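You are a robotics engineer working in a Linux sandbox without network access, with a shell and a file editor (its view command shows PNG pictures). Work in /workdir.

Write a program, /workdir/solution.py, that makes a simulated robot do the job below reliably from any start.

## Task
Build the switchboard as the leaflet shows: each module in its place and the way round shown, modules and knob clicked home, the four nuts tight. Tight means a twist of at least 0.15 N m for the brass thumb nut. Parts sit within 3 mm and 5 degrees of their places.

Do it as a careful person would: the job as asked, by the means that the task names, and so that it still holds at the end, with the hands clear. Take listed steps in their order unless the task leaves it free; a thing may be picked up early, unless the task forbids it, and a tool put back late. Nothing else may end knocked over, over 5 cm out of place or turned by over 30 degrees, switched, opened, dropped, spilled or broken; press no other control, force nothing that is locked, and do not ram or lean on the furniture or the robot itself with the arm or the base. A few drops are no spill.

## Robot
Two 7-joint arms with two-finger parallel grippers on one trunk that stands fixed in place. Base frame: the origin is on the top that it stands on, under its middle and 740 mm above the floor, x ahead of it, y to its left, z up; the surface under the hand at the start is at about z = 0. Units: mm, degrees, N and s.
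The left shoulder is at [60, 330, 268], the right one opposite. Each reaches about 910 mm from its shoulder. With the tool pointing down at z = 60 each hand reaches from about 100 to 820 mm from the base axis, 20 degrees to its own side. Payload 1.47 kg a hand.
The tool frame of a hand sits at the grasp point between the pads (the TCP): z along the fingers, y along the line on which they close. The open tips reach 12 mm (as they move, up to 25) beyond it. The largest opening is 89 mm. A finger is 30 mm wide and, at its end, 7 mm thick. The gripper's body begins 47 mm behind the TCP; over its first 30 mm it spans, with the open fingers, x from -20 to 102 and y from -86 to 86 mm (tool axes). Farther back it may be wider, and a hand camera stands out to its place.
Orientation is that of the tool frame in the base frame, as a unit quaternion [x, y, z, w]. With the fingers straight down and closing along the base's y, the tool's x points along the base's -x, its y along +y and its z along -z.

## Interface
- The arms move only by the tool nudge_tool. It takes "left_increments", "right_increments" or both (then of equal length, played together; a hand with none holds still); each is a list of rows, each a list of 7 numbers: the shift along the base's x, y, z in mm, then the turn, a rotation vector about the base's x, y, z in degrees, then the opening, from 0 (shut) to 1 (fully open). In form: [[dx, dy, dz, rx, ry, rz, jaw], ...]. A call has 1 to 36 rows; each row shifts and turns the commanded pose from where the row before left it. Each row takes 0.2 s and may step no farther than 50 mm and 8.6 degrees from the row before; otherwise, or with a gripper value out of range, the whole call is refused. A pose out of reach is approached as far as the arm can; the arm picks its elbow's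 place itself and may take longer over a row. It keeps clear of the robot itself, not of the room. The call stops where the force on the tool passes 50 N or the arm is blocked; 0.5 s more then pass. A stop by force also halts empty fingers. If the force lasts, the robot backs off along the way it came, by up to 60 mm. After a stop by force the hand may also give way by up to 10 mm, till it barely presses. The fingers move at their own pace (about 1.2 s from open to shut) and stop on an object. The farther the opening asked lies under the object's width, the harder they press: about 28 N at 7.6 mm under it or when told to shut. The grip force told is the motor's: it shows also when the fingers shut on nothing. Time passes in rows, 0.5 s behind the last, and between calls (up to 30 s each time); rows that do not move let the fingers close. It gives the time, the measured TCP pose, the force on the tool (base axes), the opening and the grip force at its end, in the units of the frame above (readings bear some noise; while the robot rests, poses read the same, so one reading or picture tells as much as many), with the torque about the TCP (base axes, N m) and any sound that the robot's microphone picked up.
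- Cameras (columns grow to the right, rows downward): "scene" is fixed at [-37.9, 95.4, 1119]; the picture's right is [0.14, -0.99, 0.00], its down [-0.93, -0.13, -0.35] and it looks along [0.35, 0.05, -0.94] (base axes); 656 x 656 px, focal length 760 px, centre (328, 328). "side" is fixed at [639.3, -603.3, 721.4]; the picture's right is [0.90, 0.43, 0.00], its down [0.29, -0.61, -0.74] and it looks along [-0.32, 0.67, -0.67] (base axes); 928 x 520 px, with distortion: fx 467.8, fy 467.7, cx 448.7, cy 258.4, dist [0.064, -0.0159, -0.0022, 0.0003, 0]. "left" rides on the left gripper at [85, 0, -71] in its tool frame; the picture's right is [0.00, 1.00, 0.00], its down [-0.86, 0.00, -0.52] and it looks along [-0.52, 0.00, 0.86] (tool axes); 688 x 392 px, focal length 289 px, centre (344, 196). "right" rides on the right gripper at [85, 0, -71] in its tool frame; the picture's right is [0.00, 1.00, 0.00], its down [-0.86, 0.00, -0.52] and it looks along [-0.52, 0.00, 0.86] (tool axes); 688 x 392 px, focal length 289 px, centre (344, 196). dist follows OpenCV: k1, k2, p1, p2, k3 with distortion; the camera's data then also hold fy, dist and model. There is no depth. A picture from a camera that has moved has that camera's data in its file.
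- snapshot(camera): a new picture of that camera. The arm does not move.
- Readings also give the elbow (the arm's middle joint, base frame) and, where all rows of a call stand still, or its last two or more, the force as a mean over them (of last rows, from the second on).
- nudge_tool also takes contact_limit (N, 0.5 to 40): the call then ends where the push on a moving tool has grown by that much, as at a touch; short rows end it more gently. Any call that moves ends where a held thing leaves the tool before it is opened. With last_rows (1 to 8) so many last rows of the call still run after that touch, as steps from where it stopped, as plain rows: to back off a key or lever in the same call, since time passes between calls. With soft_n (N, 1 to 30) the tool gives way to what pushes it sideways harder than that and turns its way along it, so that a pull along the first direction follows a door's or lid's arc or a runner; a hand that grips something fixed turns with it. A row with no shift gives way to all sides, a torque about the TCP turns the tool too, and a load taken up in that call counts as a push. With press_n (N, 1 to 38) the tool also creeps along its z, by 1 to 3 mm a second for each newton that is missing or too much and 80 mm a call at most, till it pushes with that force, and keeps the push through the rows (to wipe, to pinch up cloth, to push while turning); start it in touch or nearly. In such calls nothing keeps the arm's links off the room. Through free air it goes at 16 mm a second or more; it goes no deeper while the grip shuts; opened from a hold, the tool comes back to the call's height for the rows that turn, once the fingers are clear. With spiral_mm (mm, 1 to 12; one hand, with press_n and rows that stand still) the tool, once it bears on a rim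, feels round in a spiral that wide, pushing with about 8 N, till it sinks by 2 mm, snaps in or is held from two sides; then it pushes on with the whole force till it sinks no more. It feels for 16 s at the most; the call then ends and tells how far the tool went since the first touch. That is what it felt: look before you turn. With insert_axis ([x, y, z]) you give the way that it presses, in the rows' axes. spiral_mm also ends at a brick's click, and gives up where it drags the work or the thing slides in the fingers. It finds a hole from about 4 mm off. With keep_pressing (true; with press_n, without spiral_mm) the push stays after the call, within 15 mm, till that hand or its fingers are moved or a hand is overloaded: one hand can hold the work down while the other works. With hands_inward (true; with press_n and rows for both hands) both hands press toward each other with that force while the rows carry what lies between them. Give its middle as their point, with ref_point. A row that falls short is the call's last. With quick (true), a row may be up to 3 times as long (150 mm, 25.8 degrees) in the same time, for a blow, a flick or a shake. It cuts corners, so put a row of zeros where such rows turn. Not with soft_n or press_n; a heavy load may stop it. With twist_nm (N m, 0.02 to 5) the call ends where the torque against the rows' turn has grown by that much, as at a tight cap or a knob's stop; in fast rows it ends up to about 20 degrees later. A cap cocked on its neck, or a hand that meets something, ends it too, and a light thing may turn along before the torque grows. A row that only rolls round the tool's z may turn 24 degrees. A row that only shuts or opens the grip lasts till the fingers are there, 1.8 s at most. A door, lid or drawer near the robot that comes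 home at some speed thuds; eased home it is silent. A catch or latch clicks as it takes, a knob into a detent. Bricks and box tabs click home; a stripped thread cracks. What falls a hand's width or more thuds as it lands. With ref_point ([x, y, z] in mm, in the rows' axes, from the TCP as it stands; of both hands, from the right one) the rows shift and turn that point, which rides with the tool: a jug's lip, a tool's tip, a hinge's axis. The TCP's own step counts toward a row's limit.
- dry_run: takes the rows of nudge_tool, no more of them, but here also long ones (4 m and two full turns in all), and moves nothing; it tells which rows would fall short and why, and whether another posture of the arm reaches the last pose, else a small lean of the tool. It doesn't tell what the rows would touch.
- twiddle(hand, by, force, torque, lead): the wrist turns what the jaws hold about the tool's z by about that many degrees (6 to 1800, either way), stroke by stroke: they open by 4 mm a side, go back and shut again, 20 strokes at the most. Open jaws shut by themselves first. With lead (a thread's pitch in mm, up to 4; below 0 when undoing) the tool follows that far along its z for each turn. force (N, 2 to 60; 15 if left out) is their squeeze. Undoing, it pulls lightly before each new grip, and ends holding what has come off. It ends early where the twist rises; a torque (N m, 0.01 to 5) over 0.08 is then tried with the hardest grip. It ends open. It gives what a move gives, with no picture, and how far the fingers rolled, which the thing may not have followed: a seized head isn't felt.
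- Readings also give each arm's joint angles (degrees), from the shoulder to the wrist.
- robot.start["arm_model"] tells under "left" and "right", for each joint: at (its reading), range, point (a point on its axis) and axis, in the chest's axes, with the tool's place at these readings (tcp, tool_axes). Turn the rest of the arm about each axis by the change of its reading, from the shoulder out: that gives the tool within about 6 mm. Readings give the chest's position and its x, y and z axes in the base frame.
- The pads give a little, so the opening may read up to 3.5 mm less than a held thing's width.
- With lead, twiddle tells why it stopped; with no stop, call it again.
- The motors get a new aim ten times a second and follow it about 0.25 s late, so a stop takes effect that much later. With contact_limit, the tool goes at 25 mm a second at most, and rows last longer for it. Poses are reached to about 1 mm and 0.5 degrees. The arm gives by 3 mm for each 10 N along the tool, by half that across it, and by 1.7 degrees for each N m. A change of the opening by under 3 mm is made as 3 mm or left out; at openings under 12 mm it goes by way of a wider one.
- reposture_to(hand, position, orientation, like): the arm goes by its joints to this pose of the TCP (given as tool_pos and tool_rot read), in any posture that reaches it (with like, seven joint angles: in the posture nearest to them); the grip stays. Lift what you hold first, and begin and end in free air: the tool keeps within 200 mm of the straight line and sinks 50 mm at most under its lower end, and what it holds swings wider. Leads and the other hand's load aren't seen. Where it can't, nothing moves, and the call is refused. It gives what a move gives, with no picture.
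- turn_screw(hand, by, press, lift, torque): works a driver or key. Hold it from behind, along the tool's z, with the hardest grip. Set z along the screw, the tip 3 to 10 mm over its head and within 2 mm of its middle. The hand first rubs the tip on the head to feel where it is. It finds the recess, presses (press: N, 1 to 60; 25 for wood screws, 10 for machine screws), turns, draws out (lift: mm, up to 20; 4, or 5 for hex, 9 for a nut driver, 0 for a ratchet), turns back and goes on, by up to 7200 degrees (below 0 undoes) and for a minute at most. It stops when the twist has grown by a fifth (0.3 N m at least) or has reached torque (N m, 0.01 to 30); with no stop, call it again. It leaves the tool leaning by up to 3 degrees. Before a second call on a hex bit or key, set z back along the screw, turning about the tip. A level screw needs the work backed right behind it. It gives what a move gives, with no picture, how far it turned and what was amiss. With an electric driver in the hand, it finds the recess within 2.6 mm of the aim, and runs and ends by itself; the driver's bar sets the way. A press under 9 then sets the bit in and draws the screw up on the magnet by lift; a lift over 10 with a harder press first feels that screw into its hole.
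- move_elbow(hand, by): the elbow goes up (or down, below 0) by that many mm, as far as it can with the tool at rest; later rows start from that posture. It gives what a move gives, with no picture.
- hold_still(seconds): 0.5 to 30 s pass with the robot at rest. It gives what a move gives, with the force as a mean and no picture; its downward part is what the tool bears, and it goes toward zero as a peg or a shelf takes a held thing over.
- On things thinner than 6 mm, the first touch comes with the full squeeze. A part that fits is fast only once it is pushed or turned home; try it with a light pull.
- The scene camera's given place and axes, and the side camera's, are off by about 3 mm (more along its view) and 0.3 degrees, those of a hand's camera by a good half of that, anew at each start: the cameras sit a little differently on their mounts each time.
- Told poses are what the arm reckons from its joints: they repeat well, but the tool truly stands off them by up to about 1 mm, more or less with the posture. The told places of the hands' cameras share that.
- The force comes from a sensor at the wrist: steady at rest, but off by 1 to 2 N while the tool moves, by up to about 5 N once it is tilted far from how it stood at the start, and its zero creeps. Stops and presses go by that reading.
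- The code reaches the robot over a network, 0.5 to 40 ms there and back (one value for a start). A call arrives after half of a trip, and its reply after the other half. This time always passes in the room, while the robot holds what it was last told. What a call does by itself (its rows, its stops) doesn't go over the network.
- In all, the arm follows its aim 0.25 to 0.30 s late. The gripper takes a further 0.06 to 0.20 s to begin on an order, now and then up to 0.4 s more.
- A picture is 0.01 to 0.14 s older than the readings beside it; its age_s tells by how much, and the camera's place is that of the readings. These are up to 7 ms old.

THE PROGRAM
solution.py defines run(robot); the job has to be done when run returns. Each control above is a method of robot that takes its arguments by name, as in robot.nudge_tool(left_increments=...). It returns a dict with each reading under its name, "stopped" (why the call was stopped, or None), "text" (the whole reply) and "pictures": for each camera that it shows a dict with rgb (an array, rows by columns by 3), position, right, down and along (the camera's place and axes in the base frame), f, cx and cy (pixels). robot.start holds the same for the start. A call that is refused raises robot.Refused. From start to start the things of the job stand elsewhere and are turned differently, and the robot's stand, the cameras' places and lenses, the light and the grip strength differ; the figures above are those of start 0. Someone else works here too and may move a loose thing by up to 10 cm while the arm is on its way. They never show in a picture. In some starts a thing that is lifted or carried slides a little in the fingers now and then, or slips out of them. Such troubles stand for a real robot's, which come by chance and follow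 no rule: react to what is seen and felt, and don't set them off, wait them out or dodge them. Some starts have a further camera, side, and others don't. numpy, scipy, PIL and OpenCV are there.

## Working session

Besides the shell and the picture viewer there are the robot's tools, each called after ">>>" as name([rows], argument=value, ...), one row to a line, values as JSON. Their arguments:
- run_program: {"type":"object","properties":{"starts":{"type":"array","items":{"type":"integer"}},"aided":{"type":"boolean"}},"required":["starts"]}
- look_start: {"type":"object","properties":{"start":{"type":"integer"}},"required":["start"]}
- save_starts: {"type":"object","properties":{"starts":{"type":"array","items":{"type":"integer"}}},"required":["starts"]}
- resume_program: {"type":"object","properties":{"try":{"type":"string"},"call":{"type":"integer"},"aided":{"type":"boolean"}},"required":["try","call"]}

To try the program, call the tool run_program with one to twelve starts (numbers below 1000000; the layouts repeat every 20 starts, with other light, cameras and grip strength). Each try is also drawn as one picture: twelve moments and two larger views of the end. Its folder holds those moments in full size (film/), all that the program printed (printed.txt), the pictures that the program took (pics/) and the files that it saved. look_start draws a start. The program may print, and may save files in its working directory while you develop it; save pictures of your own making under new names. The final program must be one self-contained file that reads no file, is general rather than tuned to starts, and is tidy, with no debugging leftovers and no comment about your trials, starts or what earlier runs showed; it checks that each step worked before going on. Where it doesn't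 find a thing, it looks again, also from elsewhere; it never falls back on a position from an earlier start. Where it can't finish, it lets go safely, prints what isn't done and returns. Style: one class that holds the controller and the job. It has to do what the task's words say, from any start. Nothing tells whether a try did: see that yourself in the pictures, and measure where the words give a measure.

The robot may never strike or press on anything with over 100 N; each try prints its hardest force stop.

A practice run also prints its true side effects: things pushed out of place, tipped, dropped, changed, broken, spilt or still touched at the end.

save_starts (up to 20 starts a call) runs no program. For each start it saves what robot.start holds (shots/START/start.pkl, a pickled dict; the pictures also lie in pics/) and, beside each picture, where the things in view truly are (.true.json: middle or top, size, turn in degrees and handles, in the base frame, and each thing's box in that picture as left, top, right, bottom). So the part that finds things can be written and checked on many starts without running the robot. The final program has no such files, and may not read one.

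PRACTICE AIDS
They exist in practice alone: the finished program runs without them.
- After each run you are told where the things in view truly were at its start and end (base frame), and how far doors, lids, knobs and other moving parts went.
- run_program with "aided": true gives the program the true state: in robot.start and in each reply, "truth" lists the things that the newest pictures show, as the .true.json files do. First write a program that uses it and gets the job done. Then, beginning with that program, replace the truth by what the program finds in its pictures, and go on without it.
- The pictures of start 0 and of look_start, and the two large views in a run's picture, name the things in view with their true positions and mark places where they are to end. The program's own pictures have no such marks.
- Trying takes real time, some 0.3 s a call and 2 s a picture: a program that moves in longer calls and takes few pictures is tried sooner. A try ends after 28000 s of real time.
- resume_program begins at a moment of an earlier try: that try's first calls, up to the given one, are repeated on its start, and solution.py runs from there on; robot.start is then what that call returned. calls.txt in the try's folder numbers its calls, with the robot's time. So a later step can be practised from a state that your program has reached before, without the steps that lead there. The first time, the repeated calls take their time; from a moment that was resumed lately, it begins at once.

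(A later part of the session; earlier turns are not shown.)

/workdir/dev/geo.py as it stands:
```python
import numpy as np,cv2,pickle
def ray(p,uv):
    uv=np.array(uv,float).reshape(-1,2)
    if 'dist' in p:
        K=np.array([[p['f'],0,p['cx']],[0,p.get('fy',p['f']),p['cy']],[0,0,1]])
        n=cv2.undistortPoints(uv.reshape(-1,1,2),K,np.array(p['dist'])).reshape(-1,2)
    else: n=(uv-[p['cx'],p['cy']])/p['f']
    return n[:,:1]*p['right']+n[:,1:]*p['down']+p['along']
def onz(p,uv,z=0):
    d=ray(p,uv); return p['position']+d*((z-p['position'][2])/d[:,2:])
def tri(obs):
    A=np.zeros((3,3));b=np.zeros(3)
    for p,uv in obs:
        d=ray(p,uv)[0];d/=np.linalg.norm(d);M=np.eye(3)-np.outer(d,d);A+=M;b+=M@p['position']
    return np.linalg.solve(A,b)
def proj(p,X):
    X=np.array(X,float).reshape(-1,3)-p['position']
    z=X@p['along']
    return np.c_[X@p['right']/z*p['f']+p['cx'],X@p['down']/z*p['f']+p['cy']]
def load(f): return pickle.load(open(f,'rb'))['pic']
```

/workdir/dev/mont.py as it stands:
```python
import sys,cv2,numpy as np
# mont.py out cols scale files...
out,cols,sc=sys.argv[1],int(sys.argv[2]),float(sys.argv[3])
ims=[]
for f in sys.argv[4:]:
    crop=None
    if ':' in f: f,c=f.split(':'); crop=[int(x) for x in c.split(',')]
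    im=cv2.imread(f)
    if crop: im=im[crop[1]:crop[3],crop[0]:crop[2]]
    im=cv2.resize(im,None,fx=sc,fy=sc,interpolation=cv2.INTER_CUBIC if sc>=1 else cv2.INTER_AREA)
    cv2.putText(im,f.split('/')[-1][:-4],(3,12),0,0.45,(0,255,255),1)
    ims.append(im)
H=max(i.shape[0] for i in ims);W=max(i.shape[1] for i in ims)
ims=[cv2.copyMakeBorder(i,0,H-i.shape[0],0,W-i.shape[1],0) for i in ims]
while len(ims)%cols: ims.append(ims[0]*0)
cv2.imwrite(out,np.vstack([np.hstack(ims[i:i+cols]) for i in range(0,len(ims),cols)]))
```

```bash
cd /workdir; R=runs/005_start0; grep -v "^left_\|^right_\|^chest\|fk err" $R/printed.txt | sed 's/ q \[[^]]*\]//; s/ T \[[^]]*\]//; s/ {}//' | cut -c1-190 | head -75; python3 dev/mont.py pics/a.png 3 2 $R/my_g{0,1,2,3,4}.png:204,60,484,300
```

```text
go right [ 350. -300.  250.] [   6.  -37.   -0.  146.   -0.   71. -174.] real 1.3 sim 2.0 None
 right t 2.0 p [349.8, -300.3, 249.8] F [-0.2, 0.0, -0.2] w 88.8 0.0 j [7.8, -37.0, -1.6, 145.8, -1.0, 71.1, -173.1]
clock: 2.0
go right [ 350. -300.  250.] [  6. -37.  -0. 146.  -0.  71.   6.] real 2.5 sim 4.3 None
 right t 6.3 p [349.7, -300.3, 250.0] F [-0.4, -0.1, -0.2] w 88.8 0.0 j [5.2, -36.9, 0.6, 145.7, 0.3, 71.2, 5.5]
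go right [ 350. -300.  250.] [  6. -37.  -0. 146.  -0.  71. -84.] real 1.7 sim 2.5 None
 right t 8.8 p [349.7, -300.1, 249.8] F [-0.8, -0.1, -0.1] w 88.8 0.1 j [6.3, -36.9, -0.3, 145.7, -0.2, 71.1, -83.8]
go left [400. 400. 250.] [ -12.  -25.   -0.  137.    0.   68. -102.] real 3.3 sim 5.5 None
 left t 14.3 p [400.0, 400.3, 249.7] F [0.1, 0.2, -0.2] w 88.8 0.1 j [-10.6, -24.7, -0.9, 137.2, -0.4, 67.5, -101.3]
go left [280. 330. 130.] [  0. -48.   0. 172.   0.  56.   0.] real 2.0 sim 2.8 None
 left t 17.1 p [279.6, 329.7, 130.0] F [0.1, 0.3, -0.3] w 88.8 0.1 j [0.0, -48.7, 0.1, 172.2, 0.0, 56.4, 0.3]
go left [280. 330. 130.] [  0. -48.  -0. 172.   0.  56. -90.] real 1.4 sim 2.5 None
 left t 19.6 p [280.0, 329.7, 130.4] F [-0.1, -0.3, -0.3] w 88.8 0.0 j [1.1, -48.5, -1.4, 172.0, -1.0, 56.4, -89.3]
go left [280. 330. 130.] [   0.  -48.   -0.  172.    0.   56. -180.] real 1.6 sim 2.4 None
 left t 22.0 p [279.8, 329.7, 130.3] F [0.1, 0.0, 0.1] w 88.8 0.2 j [6.8, -48.6, -8.1, 171.8, -6.9, 56.9, -175.0]
go left [250. 330. 130.] [  0. -60.   0. 176.   0.  63.   0.] real 2.3 sim 4.1 None
 left t 26.1 p [250.0, 330.1, 130.1] F [0.1, 0.3, -0.6] w 88.8 0.2 j [-0.1, -59.9, 0.3, 176.4, 0.1, 63.4, -0.1]
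go left [250. 330. 130.] [  0. -60.  -0. 176.   0.  63. -90.] real 1.6 sim 2.5 None
 left t 28.6 p [250.0, 329.8, 129.9] F [0.0, -0.3, -0.2] w 88.8 0.1 j [1.9, -60.0, -2.2, 176.5, -2.1, 63.4, -88.3]
go left [250. 330. 130.] [   0.  -60.   -0.  176.    0.   63. -180.] real 1.4 sim 2.4 None
 left t 31.0 p [249.7, 330.0, 130.6] F [-0.1, -0.1, -0.2] w 88.8 0.0 j [9.7, -60.6, -11.8, 176.1, -11.2, 64.5, -171.4]
go left [220. 330. 130.] [  0. -74.   0. 180.   0.  73.   0.] real 2.4 sim 4.1 None
 left t 35.1 p [220.1, 330.2, 130.0] F [-0.2, -0.2, -0.2] w 88.8 0.1 j [0.0, -73.7, 0.3, 180.4, 0.1, 73.3, 0.0]
go left [220. 330. 130.] [  0. -74.  -0. 180.   0.  73. -90.] real 1.6 sim 2.5 None
 left t 37.6 p [220.3, 330.0, 129.9] F [-0.2, 0.2, -0.1] w 88.8 0.0 j [1.1, -73.6, -1.5, 180.3, -1.4, 73.2, -88.8]
REF left [220. 330. 130.] [   0.  -74.   -0.  180.    0.   73. -180.] it found no way there; nothing moved
go left [190. 330. 130.] [  0. -90.   0. 183.   0.  86.   0.] real 1.8 sim 3.1 None
 left t 40.7 p [190.1, 330.2, 129.7] F [-0.3, -0.1, -0.2] w 88.8 0.2 j [32.0, -99.3, -34.9, 181.0, -34.6, 98.3, 32.5]
REF left [190. 330. 130.] [  0. -90.  -0. 183.   0.  86. -90.] it found no way there; nothing moved
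REF left [190. 330. 130.] [   0.  -90.   -0.  183.    0.   86. -180.] it found no way there; nothing moved
go left [400. 400. 250.] [ -12.  -25.   -0.  137.    0.   68. -102.] real 2.1 sim 3.5 None
 left t 44.2 p [399.8, 400.0, 249.7] F [-0.2, 0.1, -0.3] w 88.8 0.0 j [-10.7, -24.7, -0.9, 137.2, -0.3, 67.6, -101.3]
go right [ 330. -330.  100.] [ -0. -28.   0. 166.  -0.  42.  90.] real 2.4 sim 4.1 None
 right t 48.3 p [329.8, -329.6, 99.8] F [-0.6, 0.2, -0.5] w 88.8 0.0 j [-0.6, -27.9, 0.8, 166.3, 0.4, 41.8, 90.0]
fix right t 49.1 p [330.3, -330.1, 80.0] F [-0.9, 0.1, -0.1] w 88.8 0.1 j [-0.7, -24.2, 0.8, 167.9, 0.5, 36.0, 89.7]
fix right t 49.8 p [330.1, -330.0, 80.2] F [-0.8, 0.0, 0.1] w 88.8 0.2 j [-0.6, -24.3, 0.8, 167.9, 0.5, 36.0, 89.7]
fix right t 50.6 p [330.0, -330.1, 80.1] F [-0.7, 0.1, 0.1] w 88.8 0.0 j [-0.6, -23.9, 0.8, 167.5, 0.3, 36.6, 89.4]
zero right t 51.4 p [330.0, -330.1, 80.1] F [-0.7, 0.1, -0.1] w 88.8 0.0 j [-0.6, -23.9, 0.8, 167.5, 0.4, 36.6, 89.4]
zero right t 52.1 p [330.0, -330.1, 80.1] F [-0.7, 0.0, 0.0] w 88.8 0.1 j [-0.6, -23.9, 0.8, 167.5, 0.3, 36.6, 89.4]
+0.2 right t 52.9 p [330.0, -330.1, 80.1] F [-0.6, 0.0, -0.1] w 88.8 0.1 j [-0.6, -23.9, 0.8, 167.5, 0.4, 36.6, 89.4]
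+0.2 right t 53.6 p [330.0, -330.1, 80.1] F [-0.6, 0.0, 0.0] w 88.8 0.0 j [-0.6, -23.9, 0.8, 167.5, 0.3, 36.6, 89.4]
+0.2 right t 54.4 p [330.0, -330.1, 80.1] F [-0.7, 0.0, 0.0] w 88.8 0.0 j [-0.6, -23.9, 0.8, 167.5, 0.4, 36.6, 89.4]
STOPPED stopped in row 12 (right hand): the force on the tool changed by as much as was asked; the commanded pose now lies on the row's line, as far along as the tool got
touch 89 right t 59.0 p [330.1, -330.0, 12.0] F [-0.5, 0.1, 0.6] w 88.8 0.3 j [-1.0, -5.9, 1.1, 169.3, 0.5, 16.7, 89.2]
STOPPED stopped in row 9 (right hand): the force on the tool changed by as much as was asked; the commanded pose now lies on the row's line, as far along as the tool got
touch 70 right t 63.3 p [330.5, -330.1, 18.5] F [-0.4, -0.1, 0.8] w 70.0 0.3 j [-1.2, -7.8, 1.3, 169.2, 0.5, 18.6, 89.7]
STOPPED stopped in row 7 (right hand): the force on the tool changed by as much as was asked; the commanded pose now lies on the row's line, as far along as the tool got
touch 55 right t 67.2 p [330.7, -330.1, 22.0] F [-0.3, -0.2, 0.1] w 54.8 0.1 j [-1.3, -8.8, 1.4, 169.3, 0.6, 19.5, 89.6]
STOPPED stopped in row 6 (right hand): the force on the tool changed by as much as was asked; the commanded pose now lies on the row's line, as far along as the tool got
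touch 45 right t 70.9 p [329.8, -330.0, 23.4] F [-0.4, -0.1, 0.5] w 44.9 0.1 j [-1.3, -9.4, 1.4, 169.4, 0.7, 19.9, 89.1]
STOPPED stopped in row 6 (right hand): the force on the tool changed by as much as was asked; the commanded pose now lies on the row's line, as far along as the tool got
touch 34 right t 74.3 p [329.7, -330.2, 24.3] F [-0.8, 0.3, 0.3] w 34.0 0.0 j [-1.4, -9.8, 1.6, 169.5, 0.7, 20.3, 89.6]
STOPPED stopped in row 6 (right hand): the force on the tool changed by as much as was asked; the commanded pose now lies on the row's line, as far along as the tool got
touch 26 right t 77.7 p [329.8, -330.0, 24.8] F [-0.3, 0.2, 0.3] w 25.9 0.1 j [-1.4, -9.9, 1.7, 169.5, 0.8, 20.4, 89.5]
STOPPED stopped in row 6 (right hand): the force on the tool changed by as much as was asked; the commanded pose now lies on the row's line, as far along as the tool got
touch 12 right t 81.3 p [329.9, -329.7, 24.9] F [-0.8, 0.1, 0.4] w 12.0 0.0 j [-1.5, -9.8, 1.8, 169.4, 0.8, 20.3, 89.5]
STOPPED stopped in row 6 (right hand): the force on the tool changed by as much as was asked; the commanded pose now lies on the row's line, as far along as the tool got
touch 0 right t 84.7 p [329.9, -329.9, 24.2] F [-0.2, 0.4, 0.1] w 0.0 22.9 j [-1.4, -9.5, 1.7, 169.1, 1.2, 20.8, 89.1]
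clock: 84.7
right joints allow a turn about the tool's z of: [90.0, -310.0]
stopped in row 6 (right hand): the force on the tool changed by as much as was asked; the commanded pose now lies on the row's line, as far along as the tool got
go right [400. -50. 150.] [  39.    0.   -0.  130.   -0.   49. -141.] real 3.3 sim 5.3 None
 right t 91.1 p [400.0, -49.5, 150.2] F [-0.5, 0.0, -0.2] w 0.0 22.1 j [36.8, 0.4, 2.7, 130.1, 0.1, 49.6, -140.5]
go left [400. 260. 250.] [-15. -19.   0. 140.  44.  78.  58.] real 2.4 sim 3.8 None
 left t 94.9 p [399.8, 259.6, 250.0] F [-0.1, 0.3, 0.4] w 88.8 0.0 j [-17.0, -19.4, 1.5, 140.1, 44.4, 78.8, 57.5]
go right [400. -50. 150.] [ 39.   0.   0. 130.  -0.  49. 129.] real 3.4 sim 6.0 None
 right t 100.9 p [399.8, -49.7, 149.5] F [-0.6, -0.1, -0.1] w 0.0 22.3 j [34.4, 0.4, 5.2, 130.3, -0.3, 49.4, 129.5]
go right [400. -50. 150.] [ 39.   0.   0. 130.  -0.  49. 129.] real 0.4 sim 0.8 None
 right t 103.7 p [399.8, -49.6, 149.4] F [-0.6, 0.0, -0.2] w 88.8 0.2 j [34.4, 0.4, 5.2, 130.3, -0.3, 49.4, 130.0]
go right [400. -50. 150.] [ 39.   0.   0. 130.  -0.  49. 129.] real 0.4 sim 0.9 None
 right t 106.0 p [399.8, -49.5, 150.5] F [-0.6, -0.2, -0.3] w 54.8 0.0 j [34.4, 0.3, 5.2, 130.2, -0.3, 49.6, 130.0]
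go right [400. -50. 150.] [ 39.   0.   0. 130.  -0.  49. 129.] real 0.4 sim 0.9 None
 right t 107.8 p [399.8, -49.5, 150.4] F [-0.6, 0.0, -0.4] w 44.9 0.0 j [34.4, 0.3, 5.2, 130.2, -0.3, 49.6, 130.0]
go right [400. -50. 150.] [  39.    0.   -0.  130.   -0.   49. -141.] real 3.9 sim 6.1 None
 right t 115.2 p [399.4, -49.5, 149.8] F [-0.4, 0.1, -0.2] w 0.0 22.5 j [30.7, 0.3, 8.8, 130.3, 0.0, 49.4, -140.4]
```

View /workdir/pics/a.png

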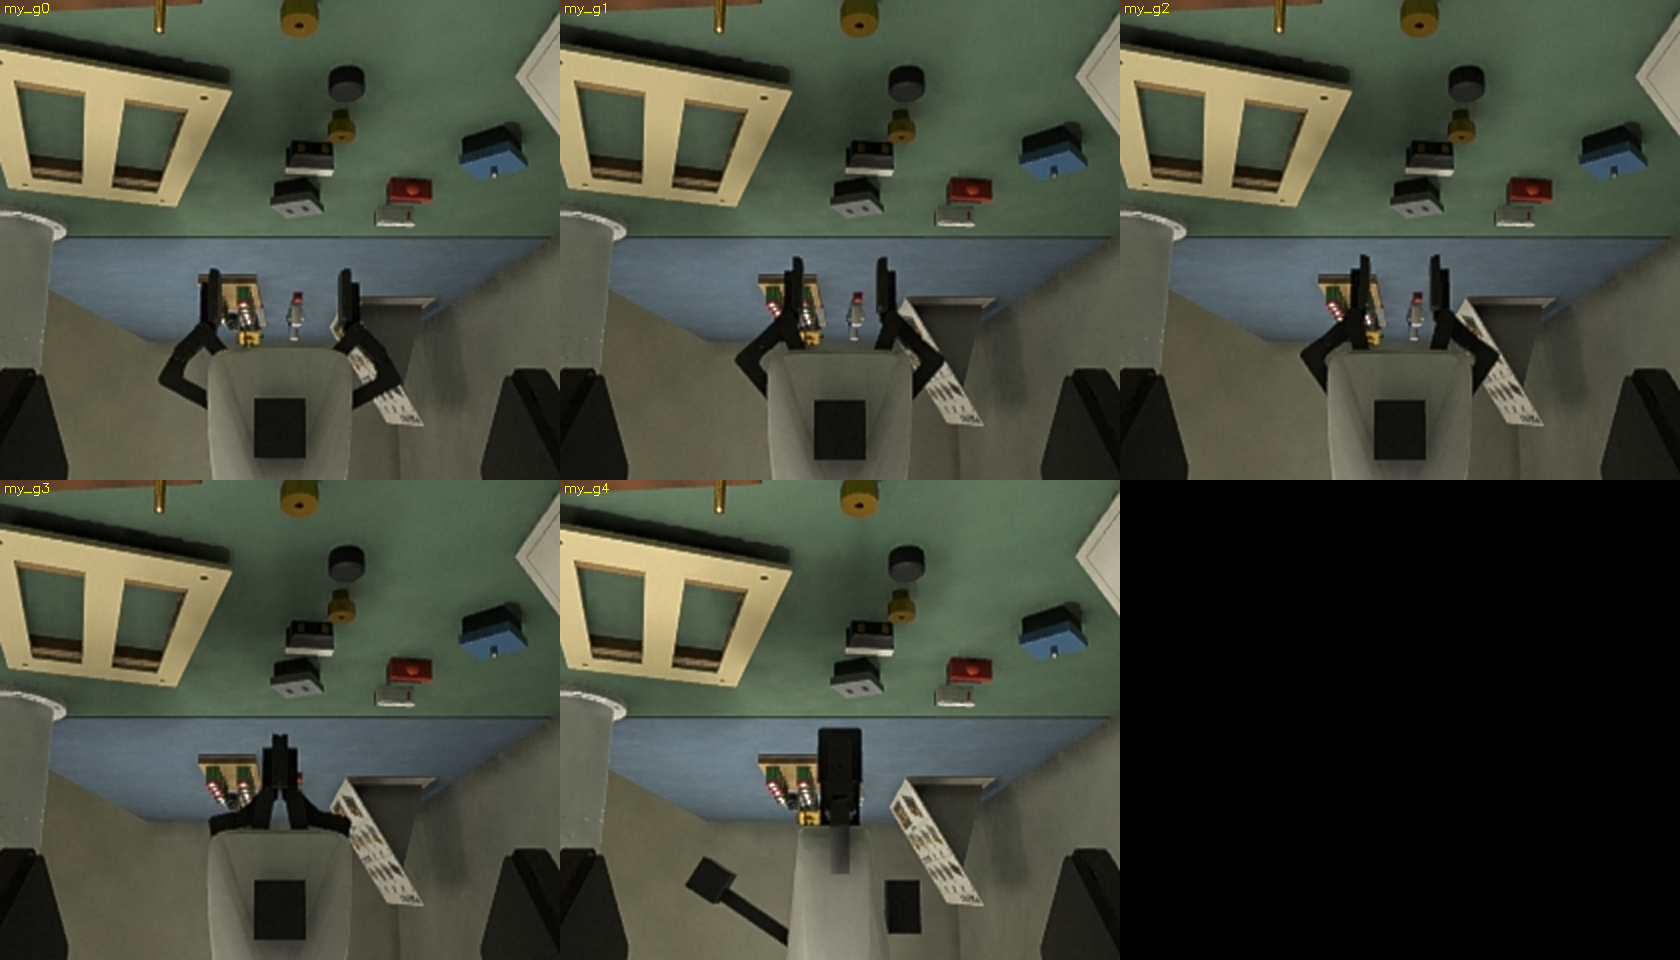

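```bash
cd /workdir
cd dev; cat > shp.py <<'E'
import numpy as np, cv2
from types import SimpleNamespace as Rec
from scipy.spatial.transform import Rotation as Rot

def pose(p=(0,0,0),yaw=0,pitch=0,roll=0):
    T=np.eye(4); T[:3,:3]=Rot.from_euler('ZYX',[yaw,pitch,roll],degrees=True).as_matrix(); T[:3,3]=p; return T
def apply(T,P): return np.asarray(P,float)@T[:3,:3].T+T[:3,3]
def rect(w,h,x=0,y=0): return np.array([[-w,-h],[w,-h],[w,h],[-w,h]])/2+[x,y]
def disc(d,x=0,y=0,n=20):
    a=np.arange(n)*2*np.pi/n
    return np.c_[np.cos(a),np.sin(a)]*d/2*1.008+[x,y]
def prism(outline,z0,z1,kind='solid',at=None,n=(8,3)):
    """returns edge samples rows [p,t,n1,n2,smooth] and planes"""
    o=np.asarray(outline,float); k=len(o); t=np.roll(o,-1,0)-o; L=np.linalg.norm(t,axis=1); t=np.c_[t/L[:,None],np.zeros(k)]
    s=np.c_[t[:,1],-t[:,0],np.zeros(k)]*(-1 if kind=='hole' else 1); up=np.array([0,0,1.]); rows=[]
    for i in range(k):
        m=n[0] if k==4 else 1
        for f in (np.arange(m)+1)/(m+1):
            xy=o[i]+t[i,:2]*L[i]*f
            rows.append([*xy,z1,*t[i],*up,*(s[i] if kind!='mark' else up),0])
            if z0<z1: rows.append([*xy,z0,*t[i],*(s[i] if kind=='hole' else -up),*s[i],0])
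        if z0<z1 and kind=='solid':
            for f in (np.arange(n[1])+1)/(n[1]+1): rows.append([*o[i],z0+f*(z1-z0),*up,*s[i-1],*s[i],k>4])
    rows=np.array(rows,float)
    A=np.vstack([s,up,-up]); b=np.r_[(s[:,:2]*o).sum(1),z1,-z0]
    if at is not None:
        R=at[:3,:3]; rows[:,:3]=apply(at,rows[:,:3])
        for j in(3,6,9): rows[:,j:j+3]=rows[:,j:j+3]@R.T
        A=A@R.T; b=b+A@at[:3,3]
    return rows,((A,b) if kind=='solid' else None)
def shape(*parts):
    return Rec(E=np.vstack([p[0] for p in parts]),solids=[p[1] for p in parts if p[1] is not None])
def hidden(solids,P,eye):
    D=eye-P; D/=np.linalg.norm(D,axis=1)[:,None]; out=np.zeros(len(P),bool)
    for A,b in solids:
        gap=b-0.05-P@A.T; rate=D@A.T
        with np.errstate(divide='ignore',invalid='ignore'): t=gap/rate
        out|=np.where(rate<0,t,0.1).max(1).clip(0.1)<np.where(rate>=0,t,1e9).min(1)
    return out
def visible(S,eye):
    E=S.E; D=eye-E[:,:3]; f1=(D*E[:,6:9]).sum(1)>0; f2=(D*E[:,9:12]).sum(1)>0
    ok=np.where(E[:,12]>0,f1!=f2,f1|f2)
    return np.flatnonzero(ok&~hidden(S.solids,E[:,:3],eye))
def camera(pic):
    T=np.eye(4); R=np.c_[pic['right'],pic['down'],pic['along']]; T[:3,:3]=Rot.from_matrix(R).as_matrix(); T[:3,3]=pic['position']; return T
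def project(pic,P): return P[...,:2]/P[...,2:]*pic['f']+[pic['cx']-.5,pic['cy']-.5]
def find_edges(img,uv,nrm,reach):
    s=np.arange(-reach-1,reach+1.01,.25); tan=nrm[:,::-1]*[1,-1]; prof=0
    for k in(-1,0,1):
        q=(uv[:,None]+s[None,:,None]*nrm[:,None]+k*tan[:,None]).astype(np.float32)
        prof=prof+cv2.remap(img,q[...,0],q[...,1],cv2.INTER_CUBIC,borderMode=cv2.BORDER_REPLICATE)/3
    g=np.linalg.norm(prof[:,6:]-prof[:,:-6],axis=2); s=s[3:-3]
    peak=(g[:,1:-1]>=g[:,:-2])&(g[:,1:-1]>g[:,2:])
    val=peak*np.sqrt(g[:,1:-1])*np.exp(-.5*(s[1:-1]/(.7*reach))**2)
    i=val.argmax(1)+1; r=np.arange(len(uv)); a,b,c=g[r,i-1],g[r,i],g[r,i+1]
    return s[i]+.125*(a-c)/np.minimum(a-2*b+c,-1e-6),b*(val.max(1)>0)
def delta(v):
    T=np.eye(4); T[:3,:3]=Rot.from_rotvec(v[3:],degrees=True).as_matrix(); T[:3,3]=v[:3]; return T
E
cat > dims.py <<'E'
from shp import *
import pickle,sys
from scipy.optimize import least_squares
D=dict(bw=18,bh=38,bz=18,cw=22,ch=45,cz=28,Bw=41,Bh=38,Cw=45,
 pw=18,ph=38,pz=30,pt=4,lw=12,lh=7,ly=-8,lz=35,sd=6,sz=38,
 e_d=8,e_y=10,m_d=5,m_x=9,m_y=-2.5,l_d=6,l_x=8.5,l_y=-12,uw=13,uh=5.5,uy=8,
 kd=26,kz=16,nd=22,nz=22,n1=10,ns=14,nh=5,tilt=83,
 hx=110,hy=68,hd=6,hd2=6,row=37,sh=39,gap=3,wx=181,wh=45.5,boxz=40,inx=194,iny=138,std=5,stz=66,rx=184,ry=5,rz=10,r1=26,r2=48,mw=10,mh=4,my=12)
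def body(d,wide): return [prism(rect(d['Bw'] if wide else d['bw'],d['Bh'] if wide else d['bh']),0,d['bz']),prism(rect(d['Cw'] if wide else d['cw'],d['ch']),d['bz'],d['cz'])]
def M(name,d):
    cz=d['cz']
    if name=='rock':
        at=pose((0,0,d['pz']),roll=d['pt'])
        return shape(*body(d,0),prism(rect(d['pw'],d['ph']),-4,0,at=at),prism(rect(d['mw'],d['mh'],0,d['my']),0,0,'mark',at=at,n=(3,0)))
    if name=='pilot': return shape(*body(d,0))
    if name=='trip': return shape(*body(d,0),prism(rect(d['lw'],d['lh'],0,d['ly']),cz,d['lz'],n=(3,3)))
    if name=='fan': return shape(*body(d,1),prism(disc(d['sd']),cz,d['sz']))
    if name=='sock': return shape(*body(d,1),*[prism(disc(a,x,y),cz,cz,'mark') for a,x,y in[(d['e_d'],0,d['e_y'])]+[(d[k+'_d'],s*d[k+'_x'],d[k+'_y']) for k in'ml' for s in(1,-1)]])
    if name=='usb': return shape(*body(d,1),*[prism(rect(d['uw'],d['uh'],0,s*d['uy']),cz,cz,'mark',n=(3,0)) for s in(1,-1)])
    if name=='knob': return shape(prism(disc(d['kd']),0,d['kz']))
    if name=='nut': return shape(prism(disc(d['ns']),0,d['n1']),prism(disc(d['nd']),d['n1'],d['nz']),prism(disc(d['nh']),d['nz'],d['nz'],'mark'))
    hs=[(a*d['hx'],b*d['hy']) for a in(1,-1) for b in(1,-1)]
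    if name=='cover': return shape(prism(rect(250,170),0,5,n=(30,0)),*[prism(disc(d['hd2'],*h),5,5,'mark') for h in hs],*[prism(rect(d['wx'],d['wh'],0,s*d['row']),5,5,'mark',n=(20,0)) for s in(1,-1)])
    if name=='grid':
        sl=[(x*22.5,1,1) for x in(-3.5,-2.5,-1.5,1.5,2.5,3.5)]+[(0,1,2),(-78.75,-1,1),(78.75,-1,1),(-45,-1,2),(0,-1,2),(45,-1,2)]
        return shape(prism(rect(250,170),0,6,n=(30,0)),*[prism(disc(d['hd'],*h),6,6,'mark') for h in hs],*[prism(rect(22.5*w-d['gap'],d['sh'],x,r*d['row']),6,6,'mark',n=(5,0)) for x,r,w in sl])
    if name=='box': return shape(prism(rect(250,170),0,d['boxz'],n=(30,4)),prism(rect(d['inx'],d['iny']),d['boxz'],d['boxz'],'mark',n=(25,0)),*[prism(disc(d['std'],*h),d['boxz'],d['stz'],n=(0,8)) for h in hs])
def place(name,v,d,side):
    if side: return pose((v[0],v[1],0),v[2])@pose((0,0,d['cw']/2*np.sin(np.radians(d['tilt']))-d['bz']*np.cos(np.radians(d['tilt']))),pitch=side*d['tilt'])@pose((0,0,0))
    return pose((v[0],v[1],14 if name in('grid','cover') else 0),v[2])
R3='../runs/003_start0/my_';R4='../runs/004_start0/my_'
def v3(n): return [R4+f'{n}_{y}.pkl' for y in(0,-50,50)]
objs=[('fan',(590,-103,-49),0,v3('fan')),('pilot',(536,-204,-99),0,v3('pilot')+[R3+'mods3.pkl']),('rock',(428,-121,82),0,v3('rock')+[R3+'mods2.pkl']),('rock',(536,-289,-98),0,v3('pilot')[:2]+[R3+'mods3.pkl']),
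('usb',(419,-215,113),0,v3('usb')+[R3+'mods2.pkl']),('knob',(449,-4,0),0,v3('nut')),('nut',(449,-56,0),0,v3('nut')),('trip',(431,566,-67),0,v3('trip')+[R3+'mods.pkl']),('sock',(426,401,101),0,v3('sock')+[R3+'mods.pkl']),
('rock',(437,503,84),0,v3('trip')+[R3+'mods.pkl']),('cover',(245,-85,-109),0,[R3+'cover.pkl',R3+'box.pkl']),('grid',(284,526,-95),0,[R3+'grid.pkl',R3+'box.pkl']),('box',(269,241,-86),0,[R3+'grid.pkl',R3+'box.pkl',R3+'cover.pkl'])]
import json
from geo import onz
P={}
for o in objs:
    for f in o[3]:
        if f not in P:
            x=pickle.load(open(f,'rb')); p=x['pic']; p['img']=cv2.GaussianBlur(p['rgb'].astype(np.float32),(0,0),.6); p['T']=camera(p)
            p['h']=int(np.linalg.norm(p['position']-x['read']['left_tool_pos'])<120); P[f]=p
O=[]
for n,v,s,fs in objs:
    v=np.array(v,float)
    if n in('rock','pilot','trip'):
        s=1; v[:2]-=16*np.array([np.cos(np.radians(v[2])),np.sin(np.radians(v[2]))])
    O.append([n,v,s,fs])
if __name__=='__main__':
    # the truth's turn of a lying module: test which way its face points
    for o in O:
        if not o[2]: continue
        c=o[1][:2]+16*np.array([np.cos(np.radians(o[1][2])),np.sin(np.radians(o[1][2]))]); print(o[0],c,o[1][2])
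E
python3 - <<'E'
import sys; sys.path.insert(0,'/workdir/dev')
import os; os.chdir('/workdir/dev')
from geo import *
for f,uv,z in[('nut_0',(254+66/1.7,116+(703-544)/1.7),22),('nut_50',(254+(702-612)/1.7,116+(678-544)/1.7),22)]:
    print(onz(load(f'../runs/004_start0/my_{f}.pkl'),uv,z))
p=load('../runs/005_start0/my_g4.pkl'); r=pickle.load(open('../runs/005_start0/my_g4.pkl','rb'))['read']
c=np.array(r['right_tool_pos'])
def onY(p,uv,y):
    d=ray(p,uv); return p['position']+d*((y-p['position'][1])/d[:,1:2])
def px(pts,ox,oy): return [(204+(x-ox)/2,60+(y-oy)/2) for x,y in pts]
print('side view, tool x,z'); print(((onY(p,px([(885,880),(920,880),(922,932),(887,932),(708,857),(736,878),(714,906),(686,883),(803,827),(866,827),(790,950),(885,950)],560,480),c[1]+17)-c)*[-1,1,-1])[:,[0,2]].round())
for k,ox,pts in[(0,0,[(213,270),(220,270),(202,282),(200,325),(175,345),(160,378),(208,407),(210,352)]),(1,560,[(794,258),(802,258),(785,272),(783,318),(735,360)]),(2,1120,[(1361,256),(1369,256),(1352,270),(1350,318),(1301,355)])]:
    p=load(f'../runs/005_start0/my_g{k}.pkl'); print(k,((onY(p,px(pts,ox,0),c[1]+12)-c)*[1,1,-1])[:,[0,2]].round().tolist())
E
```

```text
[[452.23997289 -59.17949488  22.        ]]
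[[452.50459896 -57.89059514  22.        ]]Traceback (most recent call last):
  File "<stdin>", line 7, in <module>
KeyError: 'right_tool_pos'
```

```bash
cd /workdir/dev; python3 - <<'E'
from geo import *
p=load('../runs/005_start0/my_g4.pkl'); r=pickle.load(open('../runs/005_start0/my_g4.pkl','rb'))['read']; print(r)
c=np.array([399.6,-49.5,150])
def onY(p,uv,y):
    d=ray(p,uv); return p['position']+d*((y-p['position'][1])/d[:,1:2])
def px(pts,ox,oy): return [(204+(x-ox)/2,60+(y-oy)/2) for x,y in pts]
print('side view, tool x,z'); print(((onY(p,px([(885,880),(920,880),(922,932),(887,932),(708,857),(736,878),(714,906),(686,883),(803,827),(866,827),(790,950),(885,950)],560,480),c[1]+17)-c)*[-1,1,-1])[:,[0,2]].round().tolist())
for k,ox,pts in[(0,0,[(213,270),(220,270),(202,282),(200,325),(175,345),(160,378),(208,407),(210,352)]),(1,560,[(794,258),(802,258),(785,272),(783,318),(735,360)]),(2,1120,[(1361,256),(1369,256),(1352,270),(1350,318),(1301,355)])]:
    p=load(f'../runs/005_start0/my_g{k}.pkl'); print(k,((onY(p,px(pts,ox,0),c[1]+12)-c)*[1,1,-1])[:,[0,2]].round().tolist())
E
sed -i "s/p\['h'\]=int(np.linalg.norm(p\['position'\]-x\['read'\]\['left_tool_pos'\])<120)/p['h']=int('left' in x['read']['text'] or p['position'][1]>150)/" dims.py
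cat > dims2.py <<'E'
from dims import *
FREE=sys.argv[1].split(',') if len(sys.argv)>1 else []
def corr(o,S,f,cal,reach):
    p=P[f]; T=np.linalg.inv(p['T']@delta(cal[p['h']]))@place(o[0],o[1],D,o[2])
    idx=visible(S,np.linalg.inv(T)[:3,3]); Pc=apply(T,S.E[idx,:3]); uv=project(p,Pc); t=project(p,apply(T,S.E[idx,:3]+.1*S.E[idx,3:6]))-uv
    t/=np.linalg.norm(t,axis=1)[:,None]+1e-9; n=t[:,::-1]*[1,-1]
    ok=(uv[:,0]>8)&(uv[:,0]<680)&(uv[:,1]>8)&(uv[:,1]<384)&~((uv[:,1]>240)&(np.abs(np.abs(uv[:,0]-344)-160)<70))
    idx,uv,n=idx[ok],uv[ok],n[ok]
    if not len(idx): return idx,uv,n,np.zeros(0)
    s,g=find_edges(p['img'],uv,n,reach); return idx,uv+s[:,None]*n,n,np.clip(g/15,0,1)
def score(o,cal):
    S=M(o[0],D); tot=[]
    for f in o[3]:
        c=corr(o,S,f,cal,1.5); tot+=list(c[3])
    return np.mean(tot)
cal=np.zeros((2,6))
def solve(free,reach,usecal,objs):
    global cal
    C=[[(f,corr(o,S,f,cal,reach)) for f in o[3]] for o in objs for S in[M(o[0],D)]]
    x0=np.r_[np.concatenate([o[1] for o in objs]),cal.ravel(),[D[k] for k in free]]; n=3*len(objs); cache={}
    def res(x):
        d=dict(D); d.update(zip(free,x[n+12:])); cl=x[n:n+12].reshape(2,6) if usecal else cal; out=[(x[n:n+12]/np.tile([1.5,1.5,1.5,.2,.2,.2],2))*1.5,(x[n+12:]-x0[n+12:])*.2]
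        for i,(o,cs) in enumerate(zip(objs,C)):
            key=(o[0],tuple(x[n+12:]))
            if key not in cache: cache[key]=M(o[0],d)
            S=cache[key]
            for f,(idx,q,nr,w) in cs:
                p=P[f]; T=np.linalg.inv(p['T']@delta(cl[p['h']]))@place(o[0],x[3*i:3*i+3],d,o[2])
                out.append(w*((project(p,apply(T,S.E[idx,:3]))-q)*nr).sum(1))
        return np.concatenate(out)
    r=least_squares(res,x0,loss='cauchy',f_scale=reach/5,max_nfev=5,diff_step=1e-5)
    for i,o in enumerate(objs): o[1]=r.x[3*i:3*i+3]
    if usecal: cal=r.x[n:n+12].reshape(2,6)
    D.update(zip(free,r.x[n+12:])); return np.median(np.abs(r.fun))
for o in O:
    if o[2]:
        c=o[1][:2]+16*np.array([np.cos(np.radians(o[1][2])),np.sin(np.radians(o[1][2]))]); y=o[1][2]; best=[]
        for s in(1,-1):
            for yy in(y,y+180):
                oo=[o[0],np.r_[c-16*s*np.array([np.cos(np.radians(yy)),np.sin(np.radians(yy))]),yy],s,o[3]]
                for r in(6,4,3): solve([],r,0,[oo])
                best.append((score(oo,cal),s,yy,oo))
        print(o[0],y,[(round(b[0],2),b[1],b[2]) for b in best]); o[:]=max(best,key=lambda b:b[0])[3]
for r in(6,4,3): print(solve([],r,1,O))
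keys=[k for k in D if k not in('rx','ry','rz','r1','r2')]
for r in(4,3,2.5,2,2): print(solve(keys,r,1,O))
print({k:round(float(v),2) for k,v in D.items()}); print(cal.round(2)); print([(o[0],o[1].round(1).tolist(),o[2]) for o in O])
ims=[]
for o in O[:10]:
    S=M(o[0],D)
    for f in o[3][:3]:
        p=P[f]; T=np.linalg.inv(p['T']@delta(cal[p['h']]))@place(o[0],o[1],D,o[2]); uv=project(p,apply(T,S.E[visible(S,np.linalg.inv(T)[:3,3]),:3]))
        c=uv.mean(0).round(); im=cv2.getRectSubPix(p['rgb'][:,:,::-1].copy(),(121,121),tuple(c)); im=cv2.resize((255*(im/255)**.6).astype(np.uint8),None,fx=2.5,fy=2.5,interpolation=cv2.INTER_CUBIC)
        for q in ((uv-c+60.5)*2.5-.5): cv2.circle(im,tuple(np.round(q*8).astype(int)),8,(255,255,0),-1,cv2.LINE_AA,3)
        ims.append(im)
cv2.imwrite('../pics/a.png',np.vstack([np.hstack(ims[i:i+6]) for i in range(0,30,6)]))
E
time python3 dims2.py
```

```text
{'stopped': None, 'text': 'taken', 'taken': ''}
side view, tool x,z
[[-31.0, -79.0], [-54.0, -79.0], [-55.0, -113.0], [-31.0, -113.0], [90.0, -64.0], [71.0, -78.0], [85.0, -96.0], [104.0, -81.0], [26.0, -43.0], [-18.0, -43.0], [33.0, -124.0], [-30.0, -124.0]]
0 [[-49.0, 13.0], [-44.0, 13.0], [-56.0, 4.0], [-57.0, -27.0], [-74.0, -41.0], [-83.0, -64.0], [-49.0, -84.0], [-49.0, -46.0]]
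1 [[-34.0, 22.0], [-28.0, 22.0], [-40.0, 12.0], [-41.0, -22.0], [-73.0, -52.0]]
2 [[-28.0, 24.0], [-23.0, 24.0], [-35.0, 13.0], [-36.0, -22.0], [-69.0, -48.0]]
pilot -99.0 [(np.float32(0.39), 1, np.float64(-99.0)), (np.float32(0.73), 1, np.float64(81.0)), (np.float32(0.73), -1, np.float64(-99.0)), (np.float32(0.39), -1, np.float64(81.0))]
rock 82.0 [(np.float32(0.41), 1, np.float64(82.0)), (np.float32(0.63), 1, np.float64(262.0)), (np.float32(0.56), -1, np.float64(82.0)), (np.float32(0.43), -1, np.float64(262.0))]
rock -98.0 [(np.float32(0.54), 1, np.float64(-98.0)), (np.float32(0.64), 1, np.float64(82.0)), (np.float32(0.73), -1, np.float64(-98.0)), (np.float32(0.53), -1, np.float64(82.0))]
trip -67.0 [(np.float32(0.31), 1, np.float64(-67.0)), (np.float32(0.49), 1, np.float64(113.0)), (np.float32(0.55), -1, np.float64(-67.0)), (np.float32(0.31), -1, np.float64(113.0))]
rock 84.0 [(np.float32(0.43), 1, np.float64(84.0)), (np.float32(0.62), 1, np.float64(264.0)), (np.float32(0.58), -1, np.float64(84.0)), (np.float32(0.42), -1, np.float64(264.0))]
0.8053750617677592
0.5000111230284305
0.3934096204708738Traceback (most recent call last):
  File "/workdir/dev/dims2.py", line 46, in <module>
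    for r in(4,3,2.5,2,2): print(solve(keys,r,1,O))
                                 ~~~~~^^^^^^^^^^^^
  File "/workdir/dev/dims2.py", line 31, in solve
    r=least_squares(res,x0,loss='cauchy',f_scale=reach/5,max_nfev=5,diff_step=1e-5)
    return func(*args, **kwargs)
    result = trf(vector_fun.fun, vector_fun.jac, x0, f0, J0, lb, ub, ftol, xtol,
                 gtol, max_nfev, x_scale, loss_function, tr_solver,
                 tr_options.copy(), verbose, callback=callback_wrapped)
    return trf_no_bounds(
        fun, jac, x0, f0, J0, ftol, xtol, gtol, max_nfev, x_scale,
        loss_function, tr_solver, tr_options, verbose, callback=callback)
    f_new = fun(x_new)
    self._update_fun()
    ~~~~~~~~~~~~~~~~^^
    self.f = self.fun_wrapped(xp_copy(self.x))
             ~~~~~~~~~~~~~~~~^^^^^^^^^^^^^^^^^
    return np.atleast_1d(self.fun(x))
                         ~~~~~~~~^^^
    return self.f(x, *self.args, **self.kwargs)
           ~~~~~~^^^^^^^^^^^^^^^^^^^^^^^^^^^^^^
  File "/workdir/dev/dims2.py", line 29, in res
    out.append(w*((project(p,apply(T,S.E[idx,:3]))-q)*nr).sum(1))
                                     ~~~^^^^^^^^
IndexError: index 20 is out of bounds for axis 0 with size 20

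real	0m6.150s
user	0m7.377s
sys	0m0.228s
```

View /workdir/pics/a.png

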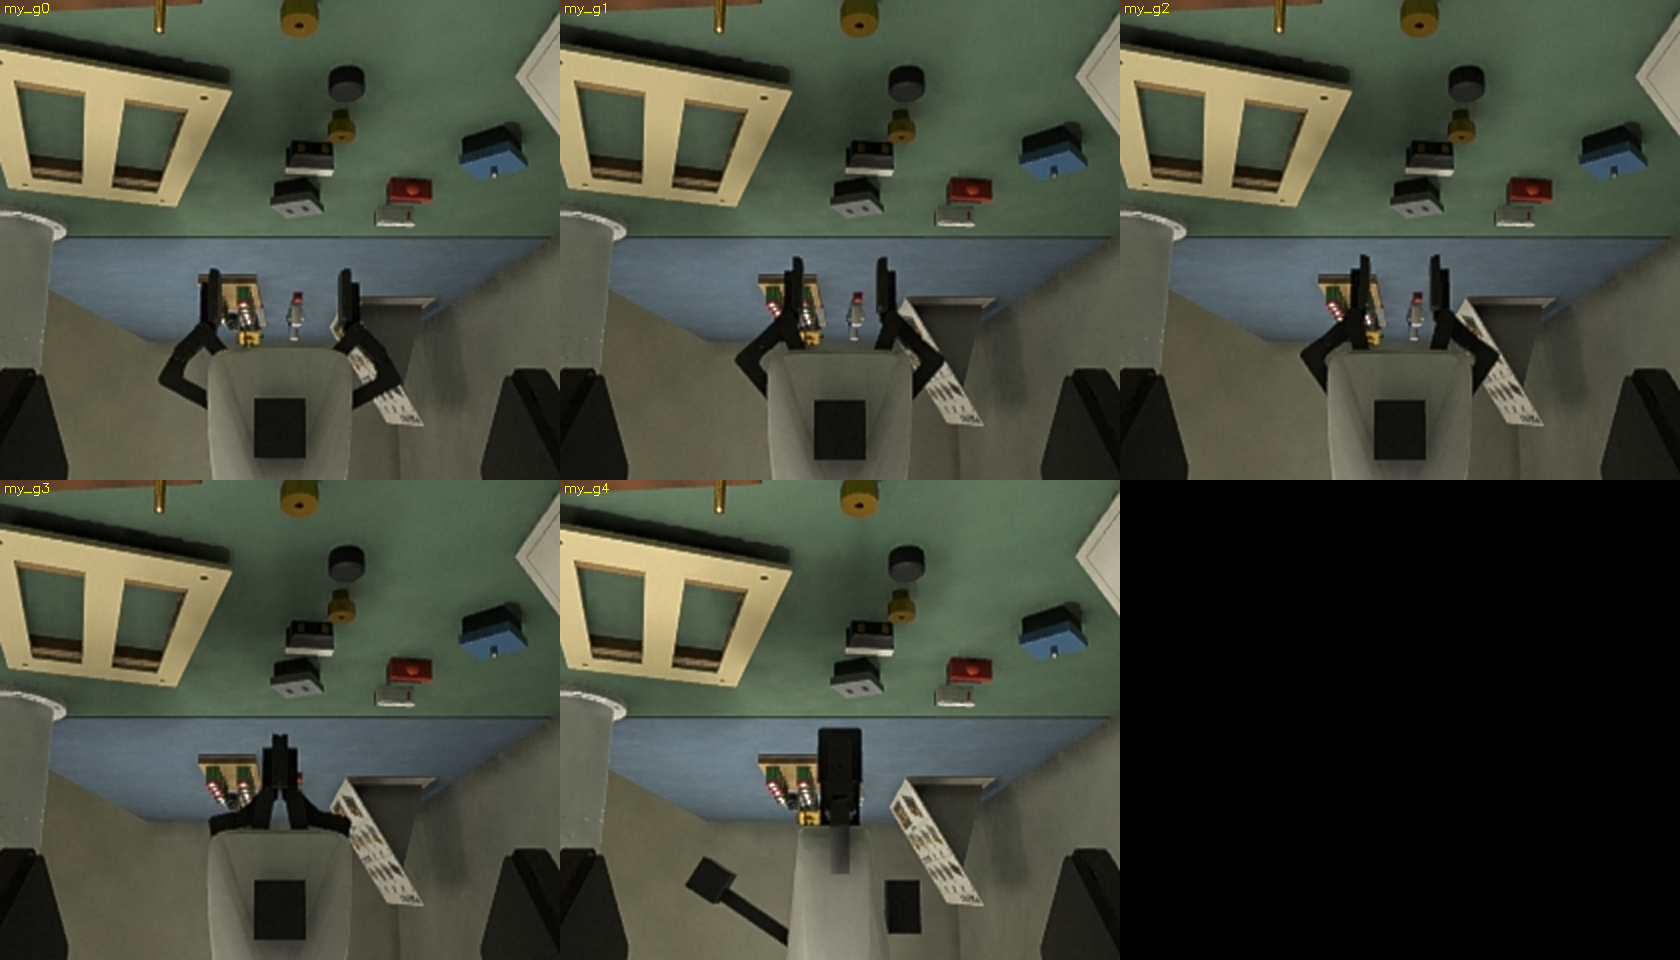

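```bash
cd /workdir/dev; python3 - <<'E'
s=open('dims2.py').read()
s=s.replace("    r=least_squares(res,x0,loss='cauchy',f_scale=reach/5,max_nfev=5,diff_step=1e-5)\n","""    e0=res(x0); J=np.array([(res(x0+.01*v)-e0)/.01 for v in np.eye(len(x0))]).T; d=np.zeros(len(x0))
    for _ in range(6):
        e=e0+J@d; w=1/(1+(e/(reach/5))**2); w[:12+len(free)]=1; d=-np.linalg.solve((J.T*w)@J+1e-2*np.eye(len(d)),(J.T*w)@e0)
    r=Rec(x=x0+d.clip(-2,2),fun=e)
""")
s=s.replace("for r in(4,3,2.5,2,2)","for r in(4,4,3,3,2.5,2,2,2)")
open('dims2.py','w').write(s)
E
time python3 dims2.py | tail -14
```

```text
0.5011786957305008
0.40938475678211883
0.3235705546897021
0.30836214532336853
0.2721515887210568
0.2680433935921737
0.24918069528743203
0.22564112019465737
0.22178849250952307
0.21972908979548555
{'bw': 15.3, 'bh': 38.57, 'bz': 18.18, 'cw': 21.81, 'ch': 44.54, 'cz': 27.94, 'Bw': 41.34, 'Bh': 37.15, 'Cw': 44.35, 'pw': 18.16, 'ph': 40.36, 'pz': 30.47, 'pt': 3.93, 'lw': 11.19, 'lh': 7.68, 'ly': -8.89, 'lz': 35.09, 'sd': 5.72, 'sz': 36.87, 'e_d': 8.06, 'e_y': 9.52, 'm_d': 5.24, 'm_x': 10.19, 'm_y': -2.51, 'l_d': 6.6, 'l_x': 9.44, 'l_y': -13.53, 'uw': 13.24, 'uh': 5.35, 'uy': 9.19, 'kd': 26.17, 'kz': 14.18, 'nd': 22.37, 'nz': 21.87, 'n1': 7.93, 'ns': 14.94, 'nh': 4.93, 'tilt': 82.97, 'hx': 109.96, 'hy': 68.01, 'hd': 5.66, 'hd2': 5.13, 'row': 36.93, 'sh': 39.29, 'gap': 3.16, 'wx': 181.02, 'wh': 46.26, 'boxz': 39.89, 'inx': 194.5, 'iny': 138.71, 'std': 2.14, 'stz': 64.56, 'rx': 184.0, 'ry': 5.0, 'rz': 10.0, 'r1': 26.0, 'r2': 48.0, 'mw': 13.94, 'mh': 3.57, 'my': 13.55}
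[[ 0.64 -1.14 -0.55  0.    0.1   0.01]
 [ 1.67 -0.71 -4.77 -0.01 -0.19 -0.19]]
[('fan', [589.7, -102.8, -49.0], 0), ('pilot', [533.8, -219.1, 80.5], 1), ('rock', [430.4, -105.3, 262.1], 1), ('rock', [534.1, -303.6, -98.6], -1), ('usb', [418.9, -214.3, 113.2], 0), ('knob', [449.5, -3.0, 7.1], 0), ('nut', [451.0, -58.4, 9.3], 0), ('trip', [438.7, 550.8, -66.0], -1), ('sock', [426.4, 402.3, 100.6], 0), ('rock', [438.7, 519.4, 263.7], 1), ('cover', [245.5, -84.2, -109.0], 0), ('grid', [283.5, 526.7, -95.4], 0), ('box', [268.9, 242.0, -86.3], 0)]
real	0m13.865s
user	0m15.173s
sys	0m0.143s
```

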